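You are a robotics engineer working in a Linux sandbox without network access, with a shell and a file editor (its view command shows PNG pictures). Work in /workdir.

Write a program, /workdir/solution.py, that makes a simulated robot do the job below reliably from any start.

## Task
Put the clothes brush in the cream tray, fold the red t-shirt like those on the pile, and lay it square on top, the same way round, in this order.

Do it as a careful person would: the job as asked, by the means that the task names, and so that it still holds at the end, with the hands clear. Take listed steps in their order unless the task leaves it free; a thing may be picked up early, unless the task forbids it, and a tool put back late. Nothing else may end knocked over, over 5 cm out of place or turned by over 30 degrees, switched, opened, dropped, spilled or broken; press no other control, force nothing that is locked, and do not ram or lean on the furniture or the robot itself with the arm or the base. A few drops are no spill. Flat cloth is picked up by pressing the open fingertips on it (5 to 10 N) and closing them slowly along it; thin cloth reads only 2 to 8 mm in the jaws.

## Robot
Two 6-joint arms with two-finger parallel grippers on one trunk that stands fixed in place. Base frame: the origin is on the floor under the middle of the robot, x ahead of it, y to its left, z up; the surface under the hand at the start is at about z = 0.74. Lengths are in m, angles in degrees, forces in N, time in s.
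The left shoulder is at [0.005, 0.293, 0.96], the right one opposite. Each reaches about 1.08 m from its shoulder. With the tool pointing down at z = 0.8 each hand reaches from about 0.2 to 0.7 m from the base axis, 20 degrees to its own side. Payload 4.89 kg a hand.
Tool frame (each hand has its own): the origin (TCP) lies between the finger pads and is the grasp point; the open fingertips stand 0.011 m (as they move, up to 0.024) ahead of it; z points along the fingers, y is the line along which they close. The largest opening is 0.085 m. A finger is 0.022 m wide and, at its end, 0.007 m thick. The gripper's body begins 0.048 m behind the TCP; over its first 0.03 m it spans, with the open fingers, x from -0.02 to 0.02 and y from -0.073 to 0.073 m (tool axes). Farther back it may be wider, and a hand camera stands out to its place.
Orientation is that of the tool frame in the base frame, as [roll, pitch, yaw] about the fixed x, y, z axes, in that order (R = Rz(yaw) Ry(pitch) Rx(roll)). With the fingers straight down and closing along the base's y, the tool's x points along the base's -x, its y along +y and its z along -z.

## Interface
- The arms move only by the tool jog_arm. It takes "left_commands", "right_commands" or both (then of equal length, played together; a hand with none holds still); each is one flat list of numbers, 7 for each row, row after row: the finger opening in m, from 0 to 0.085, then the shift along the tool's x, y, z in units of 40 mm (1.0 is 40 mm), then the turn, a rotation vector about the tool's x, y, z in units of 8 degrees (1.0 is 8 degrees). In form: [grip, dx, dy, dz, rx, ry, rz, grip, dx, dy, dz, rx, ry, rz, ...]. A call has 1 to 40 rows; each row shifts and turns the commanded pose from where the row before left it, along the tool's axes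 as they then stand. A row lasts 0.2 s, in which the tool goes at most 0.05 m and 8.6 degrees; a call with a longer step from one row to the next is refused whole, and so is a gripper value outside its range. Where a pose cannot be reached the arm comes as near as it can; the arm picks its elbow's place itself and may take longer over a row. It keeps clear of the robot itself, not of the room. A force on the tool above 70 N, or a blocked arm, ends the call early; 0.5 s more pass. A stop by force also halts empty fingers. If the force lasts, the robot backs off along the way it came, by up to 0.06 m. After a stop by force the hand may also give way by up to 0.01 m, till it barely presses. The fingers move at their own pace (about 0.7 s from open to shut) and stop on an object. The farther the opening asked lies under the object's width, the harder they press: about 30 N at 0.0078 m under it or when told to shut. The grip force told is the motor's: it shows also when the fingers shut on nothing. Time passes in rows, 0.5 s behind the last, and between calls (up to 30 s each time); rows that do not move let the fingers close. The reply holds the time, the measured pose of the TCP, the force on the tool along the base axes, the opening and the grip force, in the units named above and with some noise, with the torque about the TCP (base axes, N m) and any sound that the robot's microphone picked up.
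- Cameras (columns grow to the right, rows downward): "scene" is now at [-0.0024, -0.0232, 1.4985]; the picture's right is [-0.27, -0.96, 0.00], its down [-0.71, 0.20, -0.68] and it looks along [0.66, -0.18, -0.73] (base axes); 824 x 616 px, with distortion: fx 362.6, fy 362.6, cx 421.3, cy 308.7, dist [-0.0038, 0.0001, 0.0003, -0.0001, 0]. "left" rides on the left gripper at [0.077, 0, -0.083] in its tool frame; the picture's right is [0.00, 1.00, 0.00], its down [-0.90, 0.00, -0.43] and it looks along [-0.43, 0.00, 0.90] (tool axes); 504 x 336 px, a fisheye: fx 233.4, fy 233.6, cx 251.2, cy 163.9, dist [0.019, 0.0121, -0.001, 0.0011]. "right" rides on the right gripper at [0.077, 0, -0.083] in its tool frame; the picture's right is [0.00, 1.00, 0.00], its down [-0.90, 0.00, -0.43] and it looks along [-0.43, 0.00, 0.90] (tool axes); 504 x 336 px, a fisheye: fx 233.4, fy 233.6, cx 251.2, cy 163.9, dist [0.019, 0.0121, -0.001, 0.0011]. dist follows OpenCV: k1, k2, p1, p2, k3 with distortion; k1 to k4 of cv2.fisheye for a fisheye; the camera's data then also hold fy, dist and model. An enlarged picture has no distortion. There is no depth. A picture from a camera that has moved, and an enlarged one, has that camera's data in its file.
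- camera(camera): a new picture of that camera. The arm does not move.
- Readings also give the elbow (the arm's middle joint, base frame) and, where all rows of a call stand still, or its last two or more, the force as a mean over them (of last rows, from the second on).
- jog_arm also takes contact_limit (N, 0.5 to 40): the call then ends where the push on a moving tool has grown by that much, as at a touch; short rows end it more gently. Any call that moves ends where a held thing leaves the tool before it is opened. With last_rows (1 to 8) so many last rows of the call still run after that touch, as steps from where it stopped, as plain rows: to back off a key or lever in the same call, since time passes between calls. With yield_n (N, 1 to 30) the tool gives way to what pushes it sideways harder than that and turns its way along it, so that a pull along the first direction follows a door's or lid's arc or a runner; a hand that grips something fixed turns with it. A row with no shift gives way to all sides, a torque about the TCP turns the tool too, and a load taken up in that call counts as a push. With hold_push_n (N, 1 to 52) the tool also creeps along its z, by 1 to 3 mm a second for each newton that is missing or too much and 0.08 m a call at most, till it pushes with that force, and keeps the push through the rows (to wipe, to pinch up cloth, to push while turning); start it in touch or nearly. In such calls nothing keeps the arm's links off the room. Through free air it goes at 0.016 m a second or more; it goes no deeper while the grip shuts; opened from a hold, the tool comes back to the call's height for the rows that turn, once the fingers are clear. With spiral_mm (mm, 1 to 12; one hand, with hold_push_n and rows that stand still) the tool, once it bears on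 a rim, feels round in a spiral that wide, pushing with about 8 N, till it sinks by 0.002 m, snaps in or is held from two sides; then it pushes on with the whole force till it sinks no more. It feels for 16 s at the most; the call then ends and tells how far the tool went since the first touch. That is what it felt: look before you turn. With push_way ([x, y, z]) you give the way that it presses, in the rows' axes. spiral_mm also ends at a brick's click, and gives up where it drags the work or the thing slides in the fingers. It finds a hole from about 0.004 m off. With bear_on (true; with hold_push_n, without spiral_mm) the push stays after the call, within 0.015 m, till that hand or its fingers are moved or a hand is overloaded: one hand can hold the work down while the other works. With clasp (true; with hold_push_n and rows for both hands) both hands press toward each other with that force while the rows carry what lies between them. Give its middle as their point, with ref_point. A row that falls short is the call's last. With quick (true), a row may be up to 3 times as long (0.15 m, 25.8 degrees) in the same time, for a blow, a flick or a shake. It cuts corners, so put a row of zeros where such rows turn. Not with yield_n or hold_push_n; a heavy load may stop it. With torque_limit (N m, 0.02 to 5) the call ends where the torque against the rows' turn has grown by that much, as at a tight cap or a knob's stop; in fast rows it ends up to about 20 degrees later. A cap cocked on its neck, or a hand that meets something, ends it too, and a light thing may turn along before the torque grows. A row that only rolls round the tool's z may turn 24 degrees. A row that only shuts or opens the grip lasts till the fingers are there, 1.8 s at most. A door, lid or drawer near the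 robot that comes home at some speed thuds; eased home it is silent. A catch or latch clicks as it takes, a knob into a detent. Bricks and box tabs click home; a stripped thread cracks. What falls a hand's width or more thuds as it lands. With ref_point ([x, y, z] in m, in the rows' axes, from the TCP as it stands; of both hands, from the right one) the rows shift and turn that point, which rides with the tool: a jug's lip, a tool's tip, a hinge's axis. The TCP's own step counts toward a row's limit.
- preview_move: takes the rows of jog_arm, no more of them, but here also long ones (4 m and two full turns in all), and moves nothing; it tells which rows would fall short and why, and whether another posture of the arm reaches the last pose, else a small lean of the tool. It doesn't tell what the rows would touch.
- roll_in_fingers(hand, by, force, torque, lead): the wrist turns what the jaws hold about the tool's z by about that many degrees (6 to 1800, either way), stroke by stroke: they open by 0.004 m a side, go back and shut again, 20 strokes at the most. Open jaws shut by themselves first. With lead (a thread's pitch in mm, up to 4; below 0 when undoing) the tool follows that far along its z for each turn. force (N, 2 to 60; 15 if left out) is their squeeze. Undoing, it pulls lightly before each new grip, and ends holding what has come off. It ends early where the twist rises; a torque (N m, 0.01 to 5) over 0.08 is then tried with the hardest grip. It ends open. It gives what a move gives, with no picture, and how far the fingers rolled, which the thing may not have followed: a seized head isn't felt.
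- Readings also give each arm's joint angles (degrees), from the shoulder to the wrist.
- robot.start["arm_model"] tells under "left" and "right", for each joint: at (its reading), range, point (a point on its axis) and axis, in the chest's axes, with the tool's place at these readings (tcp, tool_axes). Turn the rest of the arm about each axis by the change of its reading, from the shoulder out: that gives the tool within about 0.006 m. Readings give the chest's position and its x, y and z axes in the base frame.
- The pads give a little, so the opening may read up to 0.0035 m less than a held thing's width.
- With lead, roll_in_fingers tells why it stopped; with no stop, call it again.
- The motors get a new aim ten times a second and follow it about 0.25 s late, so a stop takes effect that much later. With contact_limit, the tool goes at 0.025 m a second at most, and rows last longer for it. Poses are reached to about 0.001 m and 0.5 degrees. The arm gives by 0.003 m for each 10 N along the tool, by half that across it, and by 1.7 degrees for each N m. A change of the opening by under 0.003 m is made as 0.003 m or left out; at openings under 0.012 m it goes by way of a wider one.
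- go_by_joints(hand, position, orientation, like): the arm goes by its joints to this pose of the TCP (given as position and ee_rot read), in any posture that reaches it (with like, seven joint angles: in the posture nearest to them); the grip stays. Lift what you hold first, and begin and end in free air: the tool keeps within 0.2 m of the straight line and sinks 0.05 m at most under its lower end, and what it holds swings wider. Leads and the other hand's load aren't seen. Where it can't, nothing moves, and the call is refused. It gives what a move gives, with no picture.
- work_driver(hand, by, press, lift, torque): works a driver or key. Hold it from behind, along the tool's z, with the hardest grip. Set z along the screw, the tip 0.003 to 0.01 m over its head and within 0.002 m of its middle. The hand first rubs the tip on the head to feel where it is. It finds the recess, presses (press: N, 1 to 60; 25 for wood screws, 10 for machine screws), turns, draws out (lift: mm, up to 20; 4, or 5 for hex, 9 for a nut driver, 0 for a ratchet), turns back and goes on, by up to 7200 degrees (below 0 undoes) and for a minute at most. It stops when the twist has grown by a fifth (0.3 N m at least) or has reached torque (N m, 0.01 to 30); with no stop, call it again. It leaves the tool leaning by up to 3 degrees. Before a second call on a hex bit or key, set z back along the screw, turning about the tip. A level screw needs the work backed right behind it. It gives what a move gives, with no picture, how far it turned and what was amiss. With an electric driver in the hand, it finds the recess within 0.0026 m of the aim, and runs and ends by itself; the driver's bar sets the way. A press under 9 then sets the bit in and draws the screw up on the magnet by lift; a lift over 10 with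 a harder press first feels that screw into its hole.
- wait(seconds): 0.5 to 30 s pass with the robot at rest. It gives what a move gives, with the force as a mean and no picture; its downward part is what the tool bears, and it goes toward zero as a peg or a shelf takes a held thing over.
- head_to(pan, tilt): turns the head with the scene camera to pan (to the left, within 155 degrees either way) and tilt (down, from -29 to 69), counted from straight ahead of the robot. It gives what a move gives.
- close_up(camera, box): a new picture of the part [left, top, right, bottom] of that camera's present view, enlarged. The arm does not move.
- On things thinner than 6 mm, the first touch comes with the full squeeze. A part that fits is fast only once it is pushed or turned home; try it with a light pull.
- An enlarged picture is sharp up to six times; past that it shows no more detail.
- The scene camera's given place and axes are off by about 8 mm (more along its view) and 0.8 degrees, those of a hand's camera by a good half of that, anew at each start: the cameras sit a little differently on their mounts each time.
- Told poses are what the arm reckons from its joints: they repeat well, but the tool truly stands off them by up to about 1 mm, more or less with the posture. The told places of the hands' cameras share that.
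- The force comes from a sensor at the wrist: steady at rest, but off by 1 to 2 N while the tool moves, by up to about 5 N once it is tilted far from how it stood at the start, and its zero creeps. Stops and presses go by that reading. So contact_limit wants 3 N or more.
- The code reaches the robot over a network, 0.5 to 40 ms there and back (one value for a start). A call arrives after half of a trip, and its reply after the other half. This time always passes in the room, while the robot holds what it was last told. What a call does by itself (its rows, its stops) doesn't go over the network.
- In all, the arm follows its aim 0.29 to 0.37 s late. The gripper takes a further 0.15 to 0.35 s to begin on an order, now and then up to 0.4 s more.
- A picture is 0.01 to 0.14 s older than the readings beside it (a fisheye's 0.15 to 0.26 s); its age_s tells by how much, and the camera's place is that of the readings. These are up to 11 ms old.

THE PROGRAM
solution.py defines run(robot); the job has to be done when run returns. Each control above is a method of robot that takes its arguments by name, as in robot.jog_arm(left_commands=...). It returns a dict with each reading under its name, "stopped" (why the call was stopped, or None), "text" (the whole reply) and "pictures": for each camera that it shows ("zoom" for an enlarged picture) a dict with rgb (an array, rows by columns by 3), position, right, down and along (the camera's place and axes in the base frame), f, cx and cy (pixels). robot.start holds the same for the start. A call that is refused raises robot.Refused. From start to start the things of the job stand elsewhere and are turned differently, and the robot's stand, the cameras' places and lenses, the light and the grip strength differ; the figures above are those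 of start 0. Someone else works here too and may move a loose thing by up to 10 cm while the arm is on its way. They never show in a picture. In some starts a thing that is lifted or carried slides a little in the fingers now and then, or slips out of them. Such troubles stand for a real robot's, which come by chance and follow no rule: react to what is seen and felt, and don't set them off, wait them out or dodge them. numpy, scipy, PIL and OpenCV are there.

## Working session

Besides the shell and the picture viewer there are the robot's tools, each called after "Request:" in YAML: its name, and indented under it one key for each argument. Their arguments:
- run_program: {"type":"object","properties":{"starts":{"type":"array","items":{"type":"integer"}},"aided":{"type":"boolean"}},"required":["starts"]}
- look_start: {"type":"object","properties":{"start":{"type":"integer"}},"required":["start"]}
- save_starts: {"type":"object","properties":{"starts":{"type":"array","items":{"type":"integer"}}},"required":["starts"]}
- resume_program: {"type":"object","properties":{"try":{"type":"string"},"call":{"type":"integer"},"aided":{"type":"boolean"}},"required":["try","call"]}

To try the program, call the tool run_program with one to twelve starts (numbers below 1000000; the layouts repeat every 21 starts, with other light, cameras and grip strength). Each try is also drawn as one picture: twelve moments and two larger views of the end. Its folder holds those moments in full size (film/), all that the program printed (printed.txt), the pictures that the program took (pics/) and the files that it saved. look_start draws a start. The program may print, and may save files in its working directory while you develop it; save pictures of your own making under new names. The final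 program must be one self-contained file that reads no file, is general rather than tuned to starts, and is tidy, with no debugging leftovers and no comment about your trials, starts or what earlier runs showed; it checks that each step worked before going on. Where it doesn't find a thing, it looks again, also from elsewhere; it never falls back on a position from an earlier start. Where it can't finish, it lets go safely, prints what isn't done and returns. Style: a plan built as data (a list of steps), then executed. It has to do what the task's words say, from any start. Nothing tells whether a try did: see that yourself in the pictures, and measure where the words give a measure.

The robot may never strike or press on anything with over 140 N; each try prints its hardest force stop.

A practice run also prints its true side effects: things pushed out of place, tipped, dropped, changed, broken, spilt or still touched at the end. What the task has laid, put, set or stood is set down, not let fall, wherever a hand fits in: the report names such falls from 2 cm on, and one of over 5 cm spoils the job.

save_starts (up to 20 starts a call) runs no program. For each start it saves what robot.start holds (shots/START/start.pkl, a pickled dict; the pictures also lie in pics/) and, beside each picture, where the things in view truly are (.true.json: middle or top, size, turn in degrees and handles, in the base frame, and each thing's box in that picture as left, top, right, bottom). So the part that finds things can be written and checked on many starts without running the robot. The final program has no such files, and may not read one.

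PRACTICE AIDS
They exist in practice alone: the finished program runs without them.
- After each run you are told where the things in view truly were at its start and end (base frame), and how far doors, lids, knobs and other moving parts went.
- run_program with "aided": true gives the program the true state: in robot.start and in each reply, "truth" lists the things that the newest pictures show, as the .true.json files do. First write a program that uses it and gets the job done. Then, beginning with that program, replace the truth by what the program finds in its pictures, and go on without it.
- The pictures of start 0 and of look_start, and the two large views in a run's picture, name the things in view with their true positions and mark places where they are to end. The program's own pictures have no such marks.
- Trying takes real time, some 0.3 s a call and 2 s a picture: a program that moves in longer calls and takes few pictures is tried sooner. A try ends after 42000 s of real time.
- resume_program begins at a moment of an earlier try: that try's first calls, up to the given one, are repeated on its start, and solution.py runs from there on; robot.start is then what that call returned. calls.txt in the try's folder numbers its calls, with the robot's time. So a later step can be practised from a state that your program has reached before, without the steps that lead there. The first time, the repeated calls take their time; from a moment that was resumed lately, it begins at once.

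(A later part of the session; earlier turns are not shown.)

```bash
cd /workdir && cat src/s5_job.py
```

```text
# ---------------------------------------------------------------- what the steps share

class Job:
    """The robot, and what it has seen of the table and the things on it."""

    def __init__(self, robot):
        self.arms = Arms(robot)
        self.eyes = Eyes(robot, self.arms)
        self.table = self.tray = self.pile = self.pile_home = None
        self.pile_top = PILE[2]

    def views(self, near):
        """Pictures for a search: round a place, of the whole table, of each part of it, and from the hands."""
        if near is not None:
            yield self.eyes.clear_view(above(Frame(near, self.table.yaw).box((0.55, 0.55)), 0.02)), near
        for ahead, left, size in ((-0.1, 0, (0.6, 1.3)), (0, 0.4, (0.8, 0.7)), (0, -0.4, (0.8, 0.7)), (0, 0, (0.8, 0.7))):
            yield self.eyes.clear_view(above(self.table.moved(ahead, left).box(size), 0.02)), None
        for hand in HANDS:
            self.arms.move({hand: Pose(self.table.at(-0.05, 0.25 * SIDE[hand], 0.4), self.table.yaw, UPRIGHT, 0.085)})
            yield self.eyes.from_hand(hand), None

    def seek(self, name, finder, near=None, **details):
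        for picture, place in self.views(near):
            found = finder(picture, self.table, place, **details)
            if found is not None:
                return found
        raise Setback(f"the {name} is nowhere to be seen")

    def see_pile(self):
        self.pile = self.arms.things[PILE] = self.seek("pile", find_pile, self.pile and self.pile.origin, top=self.pile_top)

    def see_tray(self, others=()):
        self.tray = self.arms.things[TRAY] = self.seek("tray", find_tray, self.tray and self.tray.origin, others=others)

    def see_table(self, picture):
        table = self.table = find_table(picture)
        self.arms.walls = [(table.world([TABLE[0] / 2 - 0.01, 0]), -table.ahead), (table.world([0, -TABLE[1] / 2 - 0.03]), table.left)]

    def shirt_in(self, picture, middle, half=0.6):
        return Silhouette(picture, middle, picture.cover([block(self.pile, PILE, 0.018)]), half=half, table=self.table)

    def see_shirt(self):
        """The shirt's silhouette, wherever it lies beside the pile."""
        def finder(picture, table, near):
            shirt = self.shirt_in(picture, table.origin, 0.85)
            return shirt if shirt.area > 0.015 else None

        return self.seek("red t-shirt", finder)

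    def view_shirt(self, frame, size, hands=HANDS):
        """A clear picture of this part of the table, and the shirt's silhouette in it."""
        picture = self.eyes.clear_view(above(frame.box(size), 0.0), hands)
        return picture, self.shirt_in(picture, frame.origin, max(size) * 0.7)

    def room_at(self, xy, shirt):
        """The distance from each place to the nearest thing or edge of the table."""
        return np.min([-shirt.depth(xy), self.pile.beyond(xy, PILE), self.tray.beyond(xy, TRAY), -self.table.beyond(xy, TABLE)], 0)

    def places(self, cell):
        ahead, left = np.meshgrid(*(np.arange(-size / 2, size / 2, cell) for size in TABLE))
        return self.table.world(np.stack([ahead.ravel(), left.ravel()], 1))

    def best_site(self, outline, stops, heading, turn, later_pile=None):
        """The frame in which a cloth of this outline lies clear, and each (hand, ahead, left, height) is in reach."""
        xy, outline, best = self.places(0.015), subdivided(np.asarray(outline, float), 0.04), (np.inf, None)
        patch = Patch(self.table.origin, 1.6, 0.005)
        costs = (3000 * np.maximum(0.03 - self.tray.moved(0, 0.5).beyond(patch.xy, (TRAY[0], TRAY[1] + 1)), 0),
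                 1500 * np.maximum(0.03 - self.pile.moved(0, -0.5).beyond(patch.xy, (PILE[0], PILE[1] + 1)), 0),
                 100 * np.maximum(PILE[1] / 2 - (later_pile or self.pile).local(patch.xy)[..., 1], 0),
                 1500 * np.maximum(0.03 + self.table.beyond(patch.xy, TABLE), 0))
        for yaw in heading + np.arange(-turn, turn + 1, 5):
            turned = Frame(np.zeros(2), yaw)
            cells = tuple(((xy[:, None] + turned.world(outline) - patch.corner) / patch.cell).round().astype(int).T)
            cost = 0.3 * abs(yaw - heading) + sum(c[cells].max(0) for c in costs)
            for hand, ahead, left, height in stops:
                place = xy + turned.world([ahead, left])
                reach = norm(above(place, height) - ARM_BASE[hand])
                cost += 60 * np.maximum(reach - 0.8, 0) + 1500 * np.maximum(reach - 1.01, 0) + 1e4 * np.maximum(reach - 1.05, 0)
                cost += 300 * np.maximum(0.52 - norm(place), 0) + 600 * np.maximum(0.36 - norm(place - ARM_BASE[hand][:2]), 0)
            if cost.min() < best[0]:
                best = (cost.min(), Frame(xy[np.argmin(cost)], yaw))
        print("   site %.0f" % best[0], best[1])  # DEV
        return best[1]


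# ---------------------------------------------------------------- looking round

def showing_options(job, hand, shirt, distance, used):
    """Poses that show a fingertip to the scene camera against the bare table, about so far from the robot."""
    eye, backdrop = job.eyes.wide.position, job.places(0.05)
    backdrop = above(backdrop[job.room_at(backdrop, shirt) > 0.09], 0.0)
    low, high = (backdrop + (eye - backdrop) * height / (eye[2] - TABLE_Z) for height in (0.08, 0.2))
    pos = np.vstack([low[job.room_at(low[:, :2], shirt) > 0.09], high])
    sight = angle_of(pos - eye)
    steepness = np.degrees(np.arctan2(eye[2] - pos[:, 2], norm((pos - eye)[:, :2])))
    tilt = -np.clip(steepness - 35, 0, 30)[:, None] * unit(sight)
    yaw = bearing(hand, pos) + wrap(sight + 90 - bearing(hand, pos), 180)
    postures = arm_posture(hand, pos, yaw, tilt)[1]
    hidden = [share_hidden(eye, p[None] - 0.02 * UP, balls[None], slice(-14))[0] for p, balls in zip(pos, postures)]
    cost = 150 * abs(norm(pos[:, :2]) - distance) + abs(sight - job.table.yaw - SIDE[hand] * 25) + 300 * np.array(hidden)
    return Options(pos, yaw, tilt, cost + 200 * (pos[:, 2] - TABLE_Z) + sum(300 * np.maximum(0.25 - norm(pos - p), 0) for p in used))


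def fit_mount(sightings):
    """The camera's turn and shift that best explain where the fingertips showed; a sighting at odds with the rest is left out."""
    def misfit(mount):
        seen = [(Picture(data, mount).pixels(end) - pixel) / data["f"] / 0.0015 for data, end, pixel in sightings]
        return np.concatenate([*seen, mount / [0.012, 0.012, 0.012, 0.008, 0.008, 0.012]])

    fit = least_squares(misfit, np.zeros(6))
    if fit.cost < 12:
        return fit.cost, fit.x, sightings
    fewer = (fit_mount(sightings[:k] + sightings[k + 1:]) for k in range(len(sightings)))
    return min(fewer, key=lambda result: result[0] - 12 * len(result[2]))


def calibrate(job, shirt):
    """Find how the scene camera sits on its mount, by looking at the fingertips in several places."""
    arms, eyes, sightings = job.arms, job.eyes, []
    for distance in (0.5, 0.95, 0.7, 0.85):
        used = [end for _, end, _ in sightings]
        poses = arms.choose({h: showing_options(job, h, shirt, distance, used) for h in HANDS}, {h: Pose(grip=0.0) for h in HANDS})
        high = {h: pose.raised_to(0.24) for h, pose in poses.items()}
        arms.move(high, poses)
        for hand in HANDS:
            pose = arms.measured(hand)
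            picture = eyes.close_up(pose.pos + 0.09 * np.vstack([np.eye(3), -np.eye(3)]) - 0.03 * UP)
            end, pixel = find_fingertip(picture, pose)
            if pixel is not None:
                sightings.append((picture.data, end, pixel))
        arms.move(high)
        _, mount, sightings = fit_mount(sightings)
        if len(sightings) >= 4:
            break
    eyes.mount = mount
    print("mount", eyes.mount.round(4).tolist(), len(sightings), "%.1f" % _)  # DEV


def look_round(job):
    eyes = job.eyes
    first = eyes.wide
    job.see_table(first)
    eyes.turn_to(job.table.at(-0.05, 0.05, 0.1))
    job.see_tray()
    job.see_pile()
    calibrate(job, job.see_shirt())
    job.see_table(Picture(first.data, eyes.mount, first.arm_balls))
    job.see_tray()
    job.see_pile()


# ---------------------------------------------------------------- the brush

def brush_in(job, picture, near):
    """The brush's frame and the height of its top: on the pile, else in the tray or on the table."""
    for top in (PILE[2] + BRUSH[2], BRUSH[2]):
        brush = find_brush(picture, job.table, top, near)
        if brush is not None and (top == BRUSH[2] or job.pile.beyond(brush.origin, PILE) < 0):
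            return brush, top + 0.004 * (job.tray.beyond(brush.origin, TRAY) < 0)
    return None


def carrying_poses(arms, hand, source, target):
    """The cheapest way to hold the brush at both (frame, top): its cost, and the two poses."""
    flip, turn, lean = (a.ravel() for a in np.meshgrid([-180.0, 0, 180], [-180.0, 0, 180], np.arange(-40.0, 41, 5)))
    first = source[0].yaw + flip
    second = first + wrap(target[0].yaw - first, 180) + turn
    cost, poses = 0.5 * abs(lean) + 0.2 * abs(second - first) + 0.05 * abs(first - bearing(hand, source[0].origin)), []
    for (frame, top), yaw in ((source, first), (target, second)):
        poses.append(Pose(above(frame.origin, top - 0.002), yaw, lean[:, None] * unit(yaw)))
        cost = cost + arm_posture(hand, poses[-1].pos + 0.04 * UP, *poses[-1][1:3])[0] + arms.room_cost(arm_posture(hand, *poses[-1][:3])[1])
    k = np.argmin(cost)
    return cost[k], [Pose(p.pos, p.yaw[k], p.tilt[k]) for p in poses]


def grip_brush(job, hand, source, target, shirt):
    """Look at the brush from close by, and shut the fingers on it."""
    arms, eyes, (brush, top) = job.arms, job.eyes, source
    on_shirt = shirt.depth(brush.origin[None])[0] > -0.03 and job.pile.beyond(brush.origin, PILE) > 0
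    take = carrying_poses(arms, hand, source, target)[1][0]
    view = take.shifted(-(0.2 if on_shirt else 0.09) * take.along / -take.along[2])._replace(grip=0.08)
    arms.go({hand: view.raised_to(0.24)}, {hand: view})
    picture = eyes.from_hand(hand)
    seen = find_brush(picture, job.table, top, brush.origin)
    if seen is None:
        return
    if on_shirt:
        eyes_at = np.array([eyes.wide.position, picture.position])
        rays = above([brush.origin, seen.origin], top) - eyes_at
        point = eyes_at[1] + rays[1] * np.linalg.lstsq(rays.T * [1, -1], eyes_at[1] - eyes_at[0], rcond=None)[0][1]
        seen, top = Frame(point[:2], seen.yaw), float(np.clip(point[2] - TABLE_Z, top, 0.18))
    take = carrying_poses(arms, hand, (seen, top), target)[1][0]
    if abs(job.tray.beyond(seen.world([(0, s) for s in np.linspace(-0.05, 0.05, 21)]), TRAY)).min() < 0.008:
        take = take.raised_to(TRAY[2] + 0.002 + finger_reach(BRUSH[1]))
    print("grip", hand, seen, "top %.3f" % top, take.pos, on_shirt)  # DEV
    arms.go({hand: take.shifted(0.04 * UP)})
    if not arms.move({hand: take, "exact": True}, contact_limit=10):
        arms.move({hand: arms.aim[hand].shifted(0.004 * UP), "exact": True})
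    arms.move({hand: Pose(grip=0.02), "exact": True})


def carry_brush(job, hand, source, target, shirt):
    """Take the brush from one (frame, top) to the other. Gives up, with an empty hand, if it loses it."""
    arms, eyes, in_tray = job.arms, job.eyes, target[0] is job.tray
    grip_brush(job, hand, source, target, shirt)
    take = arms.aim[hand]
    turns = wrap(target[0].yaw - take.yaw, 180) + np.array([-180.0, 0, 180])
    options = Options(above(np.tile(target[0].origin, (3, 1)), target[1]), take.yaw + turns,
                      norm(take.tilt) * unit(angle_of(take.tilt) + turns), 0.2 * abs(turns))
    put = arms.choose({hand: options}, arms.aim)[hand]

    def holding():
        return 0.025 < arms.opening(hand) < 0.06

    def travel(goal):
        start = arms.aim[hand]
        way = [start.towards(goal, share) for share in np.linspace(0, 1, 2 + int(norm(goal.pos - start.pos) / 0.045))]
        xy = np.array([pose.pos[:2] for pose in way])
        heights = np.max([np.interp(-shirt.depth(xy), [0.07, 0.2], [0.22, 0.085]), np.interp(job.pile.beyond(xy, PILE), [0.07, 0.12], [0.1, 0.085])], 0)
        return arms.move(*({hand: pose._replace(pos=above(p, z))} for pose, p, z in zip(way, xy, heights))) and holding()

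    arrived = holding() and travel(put)
    for _ in range(3):
        if not (arrived and in_tray and tray_has_moved(eyes.close_up(block(job.tray, TRAY, 0.14)), job.table, job.tray, arms.aim[hand])):
            break
        arrived = travel(put.shifted(np.append(0.22 * SIDE[hand] * job.table.left, 0)))
        job.tray = find_tray(eyes.close_up(block(job.tray, TRAY, 0.14)), job.table, job.tray.origin) or job.tray
        turn = wrap(job.tray.yaw - put.yaw, 180)
        put = Pose(above(job.tray.origin, target[1]), put.yaw + turn, norm(put.tilt) * unit(angle_of(put.tilt) + turn))
        arrived = arrived and travel(put)
    if arrived:
        arms.move({hand: put.shifted(0.03 * UP), "exact": True}, step=0.025)
    if holding():
        arms.move({hand: Pose(above(arms.aim[hand].pos, 0.02)), "exact": True}, step=0.005, contact_limit=3)
    print("brush", hand, arms.opening(hand), arms.aim[hand], str(arms.reply["stopped"])[:60])  # DEV
    arms.move({hand: Pose(grip=0.056), "exact": True}, {hand: Pose(arms.aim[hand].pos + 0.06 * UP), "exact": True})


def stow_brush(job):
    """Bring the brush to the tray; by way of the table if neither hand reaches both."""
    near = job.pile.origin
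    for _ in range(9):
        brush, top = job.seek("brush", lambda picture, table, place: brush_in(job, picture, place), near)
        job.see_tray([block(brush, BRUSH, 0.003)])
        if job.tray.beyond(brush.box(BRUSH), TRAY).max() < -0.002:
            return
        shirt = job.see_shirt()
        source, target = (brush, top), (job.tray, BRUSH[2] + 0.004)
        costs = {h: carrying_poses(job.arms, h, source, target)[0] for h in HANDS}
        if min(costs.values()) > 80:
            xy = job.places(0.02)
            reach = np.max([norm(xy - ARM_BASE[h][:2]) for h in HANDS], 0)
            spot = xy[np.argmin(np.maximum(reach, 0.8) + 0.05 * norm(xy - job.tray.origin) + 5 * np.maximum(0.1 - job.room_at(xy, shirt), 0))]
            target = (Frame(spot, angle_of(spot * [1, 0.5])), BRUSH[2])
            costs = {h: carrying_poses(job.arms, h, source, target)[0] for h in HANDS}
        carry_brush(job, min(costs, key=costs.get), source, target, shirt)
        near = target[0].origin
    raise Setback("the brush does not come to lie in the tray")


def check_brush(job):
    brush = find_brush(job.eyes.clear_view(block(job.tray, TRAY, 0.14)), job.table, BRUSH[2], job.tray.origin)
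    if brush is not None and job.tray.beyond(brush.origin, TRAY) > 0:
        stow_brush(job)


# ---------------------------------------------------------------- the pile

def slide_pile(job, place, tolerance):
    """Push the pile sideways with the open fingers till it stands at this place."""
    arms = job.arms
    for _ in range(4):
        job.see_pile()
        pile = job.pile
        drift, way = pile.local(place.origin)
        if abs(way) < tolerance:
            return
        push, goal = np.sign(way) * pile.left, pile.moved(np.clip(drift, -0.3 * abs(way), 0.3 * abs(way)), way)
        course = (goal.origin - pile.origin) / abs(way)
        start, end = pile.origin - course * (PILE[1] / 2 + 0.04), goal.origin - course * PILE[1] / 2
        yaw, lean, cant = (a.ravel() for a in np.meshgrid(pile.yaw + np.array([-90.0, 90]), np.arange(0.0, 41, 5), np.arange(-12.0, 21, 4)))
        tilt = lean[:, None] * push + cant[:, None] * pile.ahead
        poses, cost = [touching(Pose(None, yaw, tilt), xy, 0.005, 0.07) for xy in (start, end)], {}
        del arms.things[PILE]
        for hand in HANDS:
            postures = [arm_posture(hand, *pose[:3]) for pose in poses]
            cost[hand] = abs(lean - 30) + 3 * abs(cant) + 0.05 * abs(yaw - arms.aim[hand].yaw) + sum(s + arms.room_cost(b) for s, b in postures)
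        hand = min(cost, key=lambda h: cost[h].min())
        k = np.argmin(cost[hand])
        start, end = (Pose(pose.pos[k], yaw[k], tilt[k], pose.grip) for pose in poses)
        print("push", hand, "%.3f %.3f" % (way, drift), yaw[k], lean[k], "cost %.0f" % cost[hand][k])  # DEV
        arms.move({hand: start.raised_to(0.2)}, {hand: start.shifted(0.04 * UP)}, {hand: start, "exact": True, "step": 0.02},
                  {hand: end, "exact": True, "step": 0.02})
        clear = arms.aim[hand].shifted(np.append(-0.025 * push, 0.004))
        arms.move({hand: clear, "exact": True}, {hand: clear.raised_to(0.2)})
        job.pile = goal
    raise Setback("the pile does not slide to its place")
```

```bash
cd /workdir && cat src/s6_fold.py src/s7_plan.py; cat dev/e19.py dev/head.py dev/lg.sh dev/keep.sh dev/plan.py
```

```text
# ---------------------------------------------------------------- the shirt

HALF_LINE = 0.322
SIDE_LINE = 0.15
SIDE_SPOT = 0.218

# The hands' way, as (ahead, height, lean), for laying the halved shirt down toward the robot.
HALVING_WAY = [(0.46, 0.43, 0), (0.28, 0.28, 10), (0.12, 0.14, 25), (0.02, 0.035, 38)]

# Their way across the pile, as (ahead, height, lean, left): out, dragging the lower side flat, and back in an arc
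# that lays the body over it while the upper side trails under.
TUCKING_WAY = [(0.23, 0.56, 0, -0.015), (0.05, 0.37, -20, -0.015), (-0.21, 0.34, -30, -0.015),
               (-0.115, 0.315, -30, -0.01), (0.005, 0.21, -35, -0.005), (0.09, 0.12, -45, 0), (0.152, 0.075, -50, 0)]


def laying_way(length):
    """The hands' way, as (ahead, height) from where the cloth's end is to lie, for laying it out away from the robot."""
    return [(-0.1, length + 0.04), (0.1, length - 0.06), (0.27, length - 0.22), (length, 0.04)]


def both_hands(width, way):
    return [(h, ahead, SIDE[h] * width / 2, height) for h in HANDS for ahead, height, *_ in way]


def free_hands(job):
    """After a setback: one hand keeps the shirt if it has it, and what else is held is let go."""
    arms = job.arms
    keeping = [h for h in HANDS if h in arms.holding and has_cloth(arms, h)][:1]
    let_go(arms, [h for h in HANDS if h not in keeping], 0.06)
    arms.move({h: arms.aim[h].raised_to(0.25) for h in HANDS})


def set_down(job):
    """Lower the shirt, if a hand holds it, onto the free part of the table."""
    arms = job.arms
    for hand in list(arms.holding):
        site = job.best_site(0.15 * unit(np.arange(0, 360, 45)), [(h, 0, 0, 0.7) for h in HANDS], 0, 0)
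        high = Pose(site.at(0, 0, 0.75), bearing(hand, site.origin), UPRIGHT)
        arms.move({hand: arms.aim[hand].raised_to(0.5)}, {hand: high}, {hand: high._replace(pos=site.at(0, 0, 0.06))})
        let_go(arms, [hand], 0.06)


def make_room(job):
    """Push the pile away from the tray if the shirt would not fit between them."""
    if job.pile_home is None:
        job.see_pile()
        job.pile_home = job.pile
    set_down(job)
    pile, tray = (job.table.local(corners)[:, 1] for corners in (job.pile_home.box(PILE), job.tray.box(TRAY)))
    gap, spare = tray.min() - pile.max(), pile.min() + TABLE[1] / 2 - 0.12
    slide_pile(job, job.pile_home.moved(0, -min(0.69 - gap, spare) if gap < 0.63 else 0), 0.03)


def take_up(job):
    """Get hold of the shirt with the right hand: by the top of its heap, else by the side that is to lie on the right."""
    arms, eye = job.arms, job.eyes.wide.position
    if job.pile_top > PILE[2]:
        pinch(arms, {"right": (job.pile.world([0.125, -0.07]), job.pile.yaw)}, thickness=PILE[2] + 0.008)
        job.pile_top = PILE[2]
        return
    for height in (0.11, 0.07, None):
        shirt = job.see_shirt()
        middle = shirt.points.mean(0)
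        if height is None or shirt.area > 0.1:
            break
        middle += (eye[:2] - middle) * 0.028 / (eye[2] - TABLE_Z)
        grab = Pose(above(middle, height), bearing("right", middle), UPRIGHT, 0.06)
        arms.go({"right": grab.raised_to(0.22)}, {"right": grab}, {"right": Pose(grip=0.0), "exact": True})
        arms.move({"right": arms.aim["right"].raised_to(0.3)})
        print("grab", height, "area %.3f" % shirt.area, arms.opening("right"), arms.reply["time"])  # DEV
        if has_cloth(arms, "right"):
            arms.holding.add("right")
            return
    picture, shirt = job.view_shirt(Frame(middle, job.table.yaw), (0.8, 0.9))
    side = 1 if len(find_print(picture, shirt)) > 10 else -1
    pinch(arms, {"right": find_tip(shirt, middle + 0.5 * unit(job.table.yaw + 45 * side))})


def watching_options(job, hand, xy):
    """Poses from which this hand's camera looks level at the space over a place, and past the pile."""
    turn, distance, lean = (a.ravel() for a in np.meshgrid(np.arange(20.0, 151, 10), [0.28, 0.36], [60.0, 70]))
    yaw = job.table.yaw - SIDE[hand] * turn
    before_pile = np.maximum(35 - abs(wrap(yaw - angle_of(job.pile.origin - xy))), 0)
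    return Options(above(xy - distance[:, None] * unit(yaw), 0.22), yaw, lean[:, None] * unit(yaw), 0.2 * turn + 3 * before_pile - 100 * distance - 0.3 * lean)


def measure_hang(job, hand):
    """How far the shirt hangs down from this hand: roughly as the head sees it, then as the other hand does."""
    arms, other, pile = job.arms, OTHER[hand], block(job.pile, PILE, 0.018)
    top = arms.aim[hand]
    rough = hang_length(job.eyes.look(), top.pos, pile) or 0.5
    top = top._replace(pos=above(top.pos, min(rough + 0.15, 0.85)))
    watch = arms.choose({other: watching_options(job, other, top.pos[:2])}, {hand: top, other: Pose(grip=0.085)})
    carry(arms, {other: arms.aim[other].raised_to(0.22)}, {hand: top, **watch})
    print("rough %.3f" % rough, watch)  # DEV
    return min(hang_length(job.eyes.from_hand(other), top.pos, pile) or rough, 0.81)


def catch_lowest_end(job, hand):
    """Let the shirt hang from this hand, trail its lowest end on the table and pinch that with the other."""
    arms, other = job.arms, OTHER[hand]
    site = job.best_site([(-0.07, 0.1), (0.28, 0.1), (0.28, -0.1), (-0.07, -0.1)],
                         [(hand, -0.06, 0, 0.84), (hand, 0.31, 0, 0.6), (other, 0, 0, 0)], job.table.yaw + SIDE[hand] * 60, 40)
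    top = Pose(site.at(-0.06, 0, 0.85), bearing(hand, site.origin), UPRIGHT)
    carry(arms, {hand: arms.aim[hand].towards(top, 0.3).raised_to(0.5)}, {hand: top})
    length = measure_hang(job, hand)
    carry(arms, {hand: top._replace(pos=site.at(-0.06, 0, length + 0.04))},
          {hand: top._replace(pos=site.at(0.31, 0, max(length - 0.17, 0.15))), "step": 0.04})
    tell(job, "hang %.3f" % length)  # DEV
    shirt = job.view_shirt(site.moved(0.03, 0), (0.36, 0.4), [other])[1]
    pinch(arms, {other: find_tip(shirt, site.world([0.4, 0]), site.local(shirt.points)[:, 0] < 0.17)})
    return length


def hand_over(arms, hand):
    """This hand lets go, once the other has lifted its end."""
    giver, taker = arms.aim[hand], arms.aim[OTHER[hand]]
    apart = np.append(unit(angle_of(taker.pos - giver.pos)), 0)
    carry(arms, {hand: Pose(above(giver.pos, 0.4), tilt=UPRIGHT), OTHER[hand]: Pose(above(giver.pos + 0.33 * apart, 0.42), tilt=UPRIGHT)})
    let_go(arms, [hand], 0.07)


def lay_out(job, hold, site, length):
    """Lay the hanging cloth on the site, as far out as the hands reach, and let go. Gives the line at which it ends."""
    way = laying_way(length)
    end = length
    while max(norm(pose.pos - ARM_BASE[h]) for h, pose in hold.at(site, end, 0.04).items()) > 1.04 and end > 0.3:
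        end -= 0.01
    hold.lay(site, way[:-1] + [(end, min(0.05 + 0.5 * (length - end), 0.1)), (end, 0.04)], 0.045, 0.04)
    return site.moved(end, 0)


def open_out(job):
    """Pass the shirt from hand to hand by its lowest end till they hold opposite corners, and lay it out so."""
    arms = job.arms
    if not arms.holding:
        take_up(job)
    (hand,) = arms.holding
    for long_enough in (np.inf, 0.68, 0.66, 0.0):
        length = catch_lowest_end(job, hand)
        if length > long_enough:
            break
        hand_over(arms, hand)
        hand = OTHER[hand]
    site = job.best_site([(0.46, 0.39), (0.2, 0.33), (0, 0.15), (0, -0.15), (0.2, -0.28), (0.46, -0.39)],
                         both_hands(0.74, laying_way(0.46)[::3]), job.table.yaw / 2, 40)
    hold = Hold(arms)
    hold.straighten_hands()
    hold.width = min(length - 0.1, 0.6)
    carry(arms, hold.at(site, -0.05, 0.54))
    hold.tauten(0.85, 3)
    hold.width -= 0.012
    width = hold.width
    tell(job, "diag hold")  # DEV
    line = lay_out(job, hold, site, 0.46)
    shirt = job.view_shirt(site.moved(0.24, 0), (0.66, 0.95))[1]
    tell(job, "diag laid")  # DEV
    job.sleeves = find_sleeves(shirt, line, width)
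    print("sleeves", job.sleeves)  # DEV


def lay_flat(job):
    """Hang the shirt by its sleeves and lay it flat, face up and with the hem toward the robot."""
    arms, length = job.arms, SLEEVE_SPOTS[0, 0] - 0.01
    site = job.best_site(np.clip(SHIRT, [0, -0.31], [0.56, 0.31]),
                         both_hands(0.5, [laying_way(length)[1], (0.49, 0.05)]) + both_hands(2 * SIDE_SPOT, [(HALF_LINE + 0.1, 0)]), job.table.yaw / 2, 40)
    pinch(arms, job.sleeves, thickness=0.0015)
    hold = Hold(arms)
    lift = hold.at(hold.frame, 0, 0.2)
    hold.straighten_hands()
    hold.width = min(hold.width, 0.46)
    carry(arms, lift, hold.at(site, 0.1, 0.55), hold.at(site, -0.1, length + 0.07))
    hold.tauten(0.75, 3)
    tell(job, "sleeve hold")  # DEV
    lay_out(job, hold, site, length)
    picture, shirt = job.view_shirt(site.moved(0.3, 0), (0.8, 0.8))
    tell(job, "flat laid")  # DEV
    job.shirt, sides = square_up(shirt, site, np.linspace(0.05, HALF_LINE, 6))
    letters = job.shirt.local(find_print(picture, shirt))  # DEV
    print("print", len(letters), len(letters) and np.percentile(letters, [1, 50, 99], axis=0).T.tolist())  # DEV
    if not 0.42 < sides.sum(0)[-1] < 0.52:
        raise Setback("the shirt does not lie flat")
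    job.half_widths = dict(zip(HANDS, sides[:, -1]))


def folding_place(job):
    """The nearest place for the pile at which both hands reach across it."""
    def cost(pile):
        reach = max(norm(pile.at(-0.14 * SIDE[h], left, height) - ARM_BASE[h]) for h in HANDS for left, height, *_ in TUCKING_WAY)
        overhang = job.table.beyond(pile.box(PILE, 0.02), TABLE).max()
        return abs(job.pile_home.local(pile.origin)) @ [0.2, 1] + 5 * max(reach - 1.04, 0) + 3 * max(overhang, 0)

    return min((job.pile_home.moved(slant * way, way) for way in np.arange(0, 0.45, 0.01) for slant in (0, -0.1, -0.22)), key=cost)


def fold_in_half(job):
    """Lift the shirt by both sides at half its length, and lay it down with the chest on top."""
    arms, flat = job.arms, job.shirt
    site = job.best_site([(0, 0.24), (0.12, 0.3), (0.3, 0.3), (0.37, 0.08), (0.37, -0.08), (0.3, -0.29), (0.12, -0.29), (0, -0.24)],
                         both_hands(2 * SIDE_SPOT, HALVING_WAY[::3]) + [("left", 0.03, 0.143, 0), ("right", 0.33, 0.143, 0)],
                         job.table.yaw / 2, 20 + abs(job.table.yaw) // 5 * 5, folding_place(job))
    pinch(arms, {h: (flat.world([HALF_LINE, SIDE[h] * (job.half_widths[h] - 0.022)]), flat.yaw + 90) for h in HANDS}, thickness=0.0007, firmness=3)
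    hold = Hold(arms)
    hold.width += 0.025
    carry(arms, hold.at(hold.frame, 0, 0.15), hold.at(site, *HALVING_WAY[0]), step=0.04)
    hold.tauten(hold.width + 0.05, 5)
    tell(job, "half hold w %.3f T %.1f" % (hold.width, hold.tension()))  # DEV
    hold.lay(site, HALVING_WAY[1:], 0.028, 0.03)
    job.shirt = site


def check_halved(job):
    """Measure the halved shirt: its middle line by the print, and its length from the fold to the collar."""
    picture, shirt = job.view_shirt(job.shirt.moved(0.18, 0), (0.55, 0.75))
    frame = square_up(shirt, job.shirt, [0.025, 0.04, 0.055])[0]
    letters = frame.local(find_print(picture, shirt))
    print("print", len(letters), len(letters) and np.percentile(letters, [1, 50, 99], axis=0).T.tolist())  # DEV
    if len(letters) < 100:
        raise Setback("the shirt's print is not on top")
    job.shirt = frame = frame.moved(0, np.percentile(letters[:, 1], [2, 98]).mean())
    across = np.linspace(-0.15, 0.15, 13)
    lengths = shirt.extent(frame.world([(0, s) for s in across]), frame.ahead) + np.interp(abs(across), [0, 0.05, 0.075, 0.1, 0.15], [0.019, 0.013, 0.002, 0.02, 0.04])
    job.length = np.median(lengths)
    print("length %.3f" % job.length, lengths - job.length), tell(job, "halved", frame)  # DEV
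    if abs(job.length - PILE[0]) > 0.022 or np.ptp(lengths) > 0.04:
        raise Setback("the halved shirt is askew, or not as long as those on the pile")


def draw_pile_near(job):
    slide_pile(job, folding_place(job), 0.015)


def fold_onto_pile(job):
    """Lift the halved shirt along its left fold line, and lay it on the pile so that both sides come to lie under it."""
    arms, length = job.arms, job.length
    stations = {"left": 0.025, "right": min(length - 0.065, 0.66 - length)}
    pinch(arms, {h: (job.shirt.world([stations[h], SIDE_LINE]), job.shirt.yaw) for h in HANDS}, thickness=0.0035, firmness=3)
    hold = Hold(arms)
    carry(arms, hold.at(hold.frame, 0, 0.1))
    hold.tauten(hold.width + 0.03, 5)
    site = job.pile.moved(np.mean(list(stations.values())) - length / 2, 0, 90)
    carry(arms, hold.at(hold.frame, -0.09, 0.3), hold.at(hold.frame, -0.12, 0.5), hold.at(site, *TUCKING_WAY[0]), step=0.04)
    tell(job, "side hold w %.3f T %.1f" % (hold.width, hold.tension()), job.shirt)  # DEV
    carry(arms, *(hold.at(site, *stop) for stop in TUCKING_WAY[1:3]), step=0.035)
    tell(job, "turn", job.pile)  # DEV
    hold.lay(site, TUCKING_WAY[3:], 0.03, 0.025)
    job.pile_top = PILE[2] + 0.022


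def check_fold(job):
    """The print has to show square in the middle of the pile, and no cloth beside the pile."""
    picture = job.eyes.clear_view(block(job.pile, PILE, 0.1))
    shirt = Silhouette(picture, job.pile.origin, height=job.pile_top, half=0.35)
    letters = job.pile.local(find_print(picture, shirt, job.pile_top))
    if len(letters) < 300:
        raise Setback("the shirt's print does not show on top")
    low, high = np.percentile(letters, [2, 98], axis=0)
    beside = picture.red & ~picture.cover([block(job.pile, (*PILE[:2], job.pile_top), 0.027)])
    overhang = (shirt.mask & (picture.sample(beside, above(shirt.patch.xy, job.pile_top)) > 0.5)).sum() * shirt.patch.cell ** 2
    print("check", len(letters), low, high, "overhang %.5f" % overhang)  # DEV
    if overhang > 0.0005 or abs(low[1] + high[1]) / 2 > 0.025 or abs(high[0] - 0.012) > 0.03:
        raise Setback("the shirt does not lie square on the pile")


def push_pile_back(job):
    if job.pile_home is not None:
        slide_pile(job, job.pile_home, 0.015)


# ---------------------------------------------------------------- the plan

class Step(NamedTuple):
    """What is to be done and how; from which step on to try again after a setback (None: from this one), and how often."""
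    aim: str
    do: Callable
    again: Callable = None
    tries: int = 3


PLAN = [
    Step("find the table, the tray and the pile", look_round),
    Step("put the brush in the tray", stow_brush),
    Step("make room beside the pile", make_room),
    Step("open the shirt out", open_out, tries=8),
    Step("lay the shirt flat", lay_flat, again=open_out, tries=6),
    Step("fold the shirt in half", fold_in_half, again=open_out, tries=6),
    Step("get the halved shirt straight and face up", check_halved, again=open_out, tries=6),
    Step("see that the brush is still in the tray", check_brush),
    Step("bring the pile within reach of both hands", draw_pile_near),
    Step("fold the shirt's sides under and lay it on the pile", fold_onto_pile, again=make_room, tries=5),
    Step("get the shirt square on the pile", check_fold, again=make_room, tries=4),
]
TIDYING_UP = [Step("push the pile back to its place", push_pile_back)]


def carry_out(job, steps):
    """Do the steps in their order. If one uses up its tries, let go and give those that are not done."""
    index, setbacks = 0, Counter()
    while index < len(steps):
        step = steps[index]
        print("==", step.do.__name__, job.arms.reply["time"])  # DEV
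        try:
            step.do(job)
            index += 1
        except Setback as setback:
            print(f"Could not {step.aim}: {setback}.")
            _print("SETBACK", step.do.__name__, setback), tell(job, "failed")  # DEV
            free_hands(job)
            setbacks[step] += 1
            if setbacks.total() >= MOST_SETBACKS:  # DEV
                setbacks[step] = step.tries  # DEV
            if setbacks[step] == step.tries:
                set_down(job)
                break
            index = [s.do for s in steps].index(step.again or step.do)
    return steps[index:]


def run(robot):
    job = Job(robot)
    not_done = carry_out(job, PLAN) + carry_out(job, TIDYING_UP)
    if not_done:
        print("Not done:", "; ".join(step.aim for step in not_done) + ".")
    else:
        print("The brush is in the tray, and the shirt lies folded on the pile.")


def top_view(job):
    pile = job.pile
    job.eyes.clear_view(block(pile, PILE, 0.1))
    T = job.arms.robot.camera(camera="scene").get("truth", [])
    for t in T:
        if t["name"] == "folded red t-shirt" and t["centre"][2] > 0.76:
            pile = Frame(np.array(t["centre"][:2]), t["yaw"] + 90)
    print("true pile", pile, "mine", job.pile)
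    tell(job, "end", pile)


PLAN.insert(-1, Step("photo", top_view))
MOST_SETBACKS = 2


import time as _time
_print = print
_T0 = _time.time()
np.set_printoptions(legacy="1.25", precision=3, suppress=True)


def print(*a):
    with open("log.txt", "a") as f:
        _print(*a, file=f)


def truth(s, name):
    for t in s.get("truth", []):
        if t["name"] == name:
            return t


def show(arms, tag=""):
    s = arms.reply
    print(tag, "t", s["time"], "real %.0f" % (_time.time() - _T0), *[f"| {h[0]} {np.round(s[h+'_position'],3).tolist()} y{arms.aim[h].yaw:.0f} t{np.round(arms.aim[h].tilt).tolist()} F{s[h+'_wrist_force']} o{s[h+'_opening']} g{s[h+'_grasp_force']}" for h in HANDS])


_move = Arms.move


def _logged(self, *legs, **kw):
    ok = _move(self, *legs, **kw)
    if not ok and "contact_limit" not in kw:
        print("STOPPED", self.reply["time"], str(self.reply["stopped"])[:120], [l[:200] for l in self.reply["text"].split("\n") if "row" in l])
    return ok


Arms.move = _logged


def tell(job, tag="", frame=None):
    t = truth(job.arms.robot.camera(camera="scene"), "red t-shirt")
    show(job.arms, tag)
    if t:
        P = np.array(t["own_corners"] + [t["neck"]])
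        if frame is not None:
            P = np.c_[frame.local(P), P[:, 2] - TABLE_Z]
        print("     truth", P.round(3).tolist(), t["lies_open"], t["top_z"], frame.local(t["corners"]).round(3).tolist() if frame is not None else "")
#!/bin/bash
# short log: dev/lg.sh run start [from-step]
sed -n "/${3:-.}/,\$p" /workdir/runs/$1_start$2/log.txt | grep -v "box (" | grep -v "   tip " | sed -E 's/([0-9]\.[0-9]{4})[0-9]+/\1/g; s/Frame\(origin=array//g; s/ real [0-9]+//; s/, /,/g; s/ y-?[0-9]+ t\[[^]]*\]//g' | cut -c1-${W:-260}
#!/bin/bash
# keep.sh run : copy pictures and logs to data/
for d in /workdir/runs/$1_start*; do s=${d##*start}; mkdir -p /workdir/data/$1/$s; cp -r $d/pics $d/calls.txt /workdir/data/$1/$s/; cp $d/log.txt $d/printed.txt /workdir/data/$1/$s/ 2>/dev/null; done
"""plan.py run start:pic ... : rectified views in the true pile frame (from the log), pile outline and +-2.5 cm"""
import sys, os, re, glob, numpy as np, cv2
sys.path.insert(0,'/workdir/dev'); os.chdir('/tmp')
import tools
G={}; exec(open('/workdir/solution.py').read(),G); globals().update({k:v for k,v in G.items() if k not in('print',)})
from numpy import array
def log(run,s): return open(f'/workdir/data/{run}/{s}/log.txt').read()
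def mount(run,s): return np.array(eval(re.search(r'^mount (\[.*?\])',log(run,s),re.M)[1]))
def pic(run,s,n):
    d=tools.load(glob.glob(f'/workdir/data/{run}/{s}/pics/{n}*.png')[0]); return Picture(d,mount(run,s) if d['position'][2]>1.45 and abs(d['position'][0])<0.1 else np.zeros(6))
def true_pile(run,s): return eval(re.findall(r'true pile (Frame.*?) mine',log(run,s))[-1])
def view(p,F,h=0.058,cell=0.00125,tag=''):
    a,l=np.meshgrid(np.arange(0.24,-0.24,-cell),np.arange(0.19,-0.19,-cell),indexing='ij')
    g=above(F.world(np.stack([a,l],-1)),h)
    im=np.stack([p.sample(p.data['rgb'][...,c],g) for c in range(3)],-1); im=(255*(im/255.)**0.75).astype(np.uint8).copy()
    for m,c in((0,(0,255,0)),(0.025,(0,0,255)),(-0.025,(0,0,255))):
        q=subdivided(F.local(F.box(PILE,m)),0.006)
        for x,y in q: cv2.circle(im,(int((0.19-y)/cell),int((0.24-x)/cell)),0,c,-1)
    cv2.putText(im,tag,(2,11),0,0.4,(0,0,0),1)
    return im
if __name__=='__main__':
    run=sys.argv[1]; ims=[]
    for a in sys.argv[2:]:
        s,n=a.split(':'); ims.append(view(pic(run,s,n),true_pile(run,s),tag=a))
    tools.save('/tmp/m.png',ims,min(len(ims),5 if len(ims)!=6 else 3))
```

```bash
cd /workdir && for s in 6 9 12; do echo "#### $s"; W=230 sh dev/lg.sh 027 $s "== check_halved" | sed -E 's/\| l .*//'; ls data/027/$s/pics/*.png | tail -12 | xargs -n1 basename | tr '\n' ' '; echo; done
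```

```text
#### 6
== check_halved 193.9
   squared ([ 0.563,-0.018]),yaw=-3.5251) edge [0.002 0.001 0.    0.    0.    0.    0.    0.    0.    0.004] sides [[0.246,0.247,0.243],[0.246,0.244,0.243]]
print 651 [[0.1094,0.1658,0.1866],[-0.0707,-0.0023,0.0687]]
length 0.365 [ 0.    -0.001 -0.001 -0.005  0.003 -0.002  0.    -0.003  0.001 -0.001
  0.005  0.004  0.003]
halved t 197.4 
     truth [[0.259,0.203,0.001],[0.284,-0.234,0.002],[0.239,-0.294,0.003],[0.23,0.265,0.003],[0.352,0.007,0.002]] 0.53 0.777 [[0.248,0.303],[0.004,0.238],[0.004,-0.251],[0.235,-0.322]]
== check_brush 197.4
   box [0.134 0.046] contrast 0.83 ([0.752,0.373]),yaw=-5.5)
== draw_pile_near 198.8
   box [0.377 0.291] contrast 0.78 ([ 0.699,-0.524]),yaw=-10.0)
push right 0.224 -0.026 80.0 15.0 cost 19
   box [0.377 0.291] contrast 0.63 ([ 0.712,-0.299]),yaw=-7.5)
== fold_onto_pile 213.1
pinch {'left': (-4,30,'z 0.0015',8.3,0.004,27.8),'right': (-4,30,'z 0.0015',6.4,0.0068,9.0)} 221.6
   lifted {'left': (0.004,27.8),'right': (0.006,7.5)}
taut 0.286 T 3.9 224.8
side hold w 0.286 T 4.7 t 228.7 
     truth [[0.336,-0.043,0.479],[0.309,-0.014,0.157],[0.248,-0.099,0.075],[0.257,-0.009,0.363],[0.392,-0.061,0.419]] 0.11 1.302 [[0.4,-0.052],[0.042,0.002],[0.063,-0.142],[0.408,-0.078]]
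turn t 233.1 
     truth [[0.136,-0.226,0.255],[0.09,-0.051,0.052],[0.022,0.009,0.047],[0.049,-0.193,0.139],[0.185,-0.235,0.192]] 0.19 1.083 [[0.013,0.032],[-0.112,-0.048],[-0.166,-0.247],[0.211,-0.246]]
== top_view 240.0
true pile ([ 0.722,-0.296]),yaw=-7.0) mine ([ 0.722,-0.301]),yaw=-7.5)
end t 242.9 
     truth [[0.125,0.068,0.052],[0.09,-0.049,0.041],[0.022,0.003,0.044],[0.045,-0.023,0.058],[0.177,0.002,0.041]] 0.3 0.834 [[0.165,0.143],[-0.169,0.138],[-0.145,-0.158],[0.149,-0.158]]
== check_fold 242.9
check 560 [-0.07  -0.055] [0.014 0.077] overhang 0.0000
== push_pile_back 242.9
   box [0.395 0.309] contrast 0.74 ([ 0.718,-0.305]),yaw=-7.5)
push right -0.096 0.013 82.5 30.0 cost 3
STOPPED 251.1 stopped in row 3 (right hand): the held thing left the tool; the commanded pose is now the measured one ['stopped in row 3 (right hand): the held thing left the tool; the commanded pose is now the measured one']
   box [0.395 0.309] contrast 0.70 ([ 0.716,-0.409]),yaw=-9.5)
The brush is in the tray,and the shirt lies folded on the pile.
142_scene.png 144_zoom.png 146_zoom.png 151_zoom.png 160_scene.png 162_scene.png 166_zoom.png 167_scene.png 168_scene.png 169_zoom.png 170_zoom.png 175_zoom.png 
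#### 9
== check_halved 186.8
   squared ([0.497,0.036]),yaw=1.8070) edge [ 0.    -0.001  0.    -0.001  0.    -0.001  0.     0.     0.    -0.001] sides [[0.243,0.244,0.242],[0.245,0.244,0.242]]
print 671 [[0.1064,0.1629,0.1838],[-0.0721,-0.0006,0.0678]]
length 0.371 [ 0.     0.     0.    -0.002 -0.005 -0.005 -0.002 -0.004  0.     0.005
  0.004  0.003  0.002]
halved t 189.9 
     truth [[0.258,0.197,0.001],[0.272,-0.219,0.002],[0.249,-0.249,0.032],[0.217,0.269,0.001],[0.357,-0.002,0.002]] 0.51 0.783 [[0.245,0.299],[0.001,0.239],[0.003,-0.249],[0.251,-0.295]]
== check_brush 189.9
   box [0.134 0.046] contrast 0.83 ([0.621,0.42 ]),yaw=0.25)
== draw_pile_near 191.4
   box [0.377 0.291] contrast 0.80 ([ 0.749,-0.494]),yaw=-18.75)
push right 0.180 -0.041 71.25 10.0 cost 24
   box [0.377 0.291] contrast 0.67 ([ 0.77 ,-0.303]),yaw=-15.75)
== fold_onto_pile 204.1
pinch {'left': (2,10,'z 0.0019',7.9,0.0059,16.0),'right': (2,20,'z 0.0004',6.4,0.0049,39.3)} 212.5
   lifted {'left': (0.0049,39.5),'right': (0.0049,40.2)}
taut 0.279 T 3.8 216.5
side hold w 0.279 T 3.5 t 221.2 
     truth [[0.485,-0.147,0.505],[0.463,-0.135,0.152],[0.421,-0.188,0.067],[0.423,-0.102,0.379],[0.537,-0.198,0.426]] 0.1 1.318 [[0.212,-0.055],[0.214,-0.191],[0.55,-0.215],[0.541,-0.194]]
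turn t 225.2 
     truth [[0.127,-0.225,0.275],[0.063,-0.031,0.052],[0.034,0.037,0.04],[0.043,-0.192,0.148],[0.177,-0.239,0.184]] 0.22 1.089 [[0.014,0.056],[-0.175,-0.127],[-0.164,-0.251],[0.181,-0.267]]
== top_view 232.7
true pile ([ 0.78 ,-0.303]),yaw=-15.0) mine ([ 0.78 ,-0.306]),yaw=-15.75)
end t 236.1 
     truth [[0.111,0.098,0.053],[0.062,-0.032,0.046],[0.035,0.035,0.04],[0.047,-0.029,0.049],[0.181,0.005,0.041]] 0.32 0.828 [[-0.178,0.138],[-0.188,-0.137],[0.148,-0.139],[0.154,0.158]]
== check_fold 236.1
check 651 [-0.075 -0.054] [0.013 0.074] overhang 0.0000
== push_pile_back 236.1
   box [0.395 0.309] contrast 0.76 ([ 0.777,-0.303]),yaw=-14.25)
push right -0.193 0.019 75.75 20.0 cost 14
   box [0.395 0.309] contrast 0.74 ([ 0.756,-0.508]),yaw=-11.25)
The brush is in the tray,and the shirt lies folded on the pile.
140_scene.png 142_zoom.png 144_zoom.png 149_zoom.png 159_scene.png 161_scene.png 165_zoom.png 166_scene.png 167_scene.png 168_zoom.png 170_zoom.png 176_zoom.png 
#### 12
== check_halved 193.3
   squared ([0.378,0.227]),yaw=-0.8875) edge [ 0.001  0.     0.    -0.001 -0.001  0.     0.    -0.001  0.001  0.   ] sides [[0.244,0.242,0.242],[0.244,0.242,0.242]]
print 672 [[0.1067,0.1628,0.1848],[-0.0627,0.0084,0.0756]]
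length 0.365 [ 0.002  0.002  0.003  0.002  0.003 -0.001 -0.001 -0.004 -0.001  0.
  0.    -0.003 -0.003]
halved t 197.0 
     truth [[0.286,0.184,0.002],[0.292,-0.242,0.003],[0.251,-0.278,0.028],[0.209,0.259,0.001],[0.352,0.0,0.002]] 0.51 0.777 [[0.003,0.235],[0.005,-0.254],[0.25,-0.306],[0.238,0.297]]
== check_brush 197.0
   box [0.134 0.046] contrast 0.76 ([0.472,0.652]),yaw=4.0)
== draw_pile_near 198.3
   box [0.377 0.291] contrast 0.76 ([ 0.63 ,-0.276]),yaw=17.5)
push right 0.184 -0.003 107.5 0.0 cost 34
   box [0.377 0.291] contrast 0.65 ([ 0.573,-0.102]),yaw=17.5)
== fold_onto_pile 211.2
pinch {'left': (-1,0,'z 0.0020',8.7,0.0069,22.2),'right': (19,30,'z -0.0002',6.6,0.0043,25.6)} 221.4
   lifted {'left': (0.0069,21.6),'right': (0.0043,25.6)}
taut 0.271 T 4.6 224.7
side hold w 0.271 T 1.3 t 228.9 
     truth [[0.256,-0.061,0.477],[0.248,-0.086,0.133],[0.212,-0.142,0.055],[0.177,-0.087,0.355],[0.292,-0.029,0.402]] 0.09 1.291 [[0.318,-0.031],[-0.027,-0.131],[0.026,-0.247],[0.318,-0.031]]
turn t 233.2 
     truth [[0.125,-0.21,0.257],[0.101,-0.01,0.047],[0.052,0.056,0.042],[0.04,-0.181,0.139],[0.17,-0.232,0.182]] 0.23 1.076 [[0.043,0.066],[-0.164,-0.048],[-0.17,-0.233],[0.171,-0.231]]
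== top_view 241.3
true pile ([ 0.576,-0.089]),yaw=18.0) mine ([ 0.583,-0.099]),yaw=17.5)
end t 244.7 
     truth [[0.119,0.063,0.044],[0.101,-0.021,0.041],[0.056,0.045,0.04],[0.034,-0.039,0.054],[0.174,-0.002,0.041]] 0.3 0.82 [[0.148,0.134],[-0.178,0.144],[-0.173,-0.141],[0.155,-0.154]]
== check_fold 244.7
check 626 [-0.073 -0.059] [0.006 0.069] overhang 0.0000
== push_pile_back 244.7
   box [0.395 0.309] contrast 0.77 ([ 0.576,-0.098]),yaw=16.5)
The brush is in the tray,and the shirt lies folded on the pile.
143_zoom.png 144_scene.png 146_zoom.png 148_zoom.png 153_zoom.png 164_scene.png 166_scene.png 170_zoom.png 171_scene.png 172_scene.png 173_zoom.png 175_zoom.png 
```

```bash
cd /workdir && python3 dev/plan.py 027 6:169 9:168 12:173; ls runs/027_start6 runs/027_start6/film; cat runs/027_start6/printed.txt | tail -20
```

```text
runs/027_start6:
calls.txt
film
film.png
log.txt
pics
printed.txt
solution.py

runs/027_start6/film:
00_0s.png
01_13s.png
02_36s.png
03_64s.png
04_88s.png
05_105s.png
06_121s.png
07_144s.png
08_173s.png
09_197s.png
10_229s.png
11_254s.png
```

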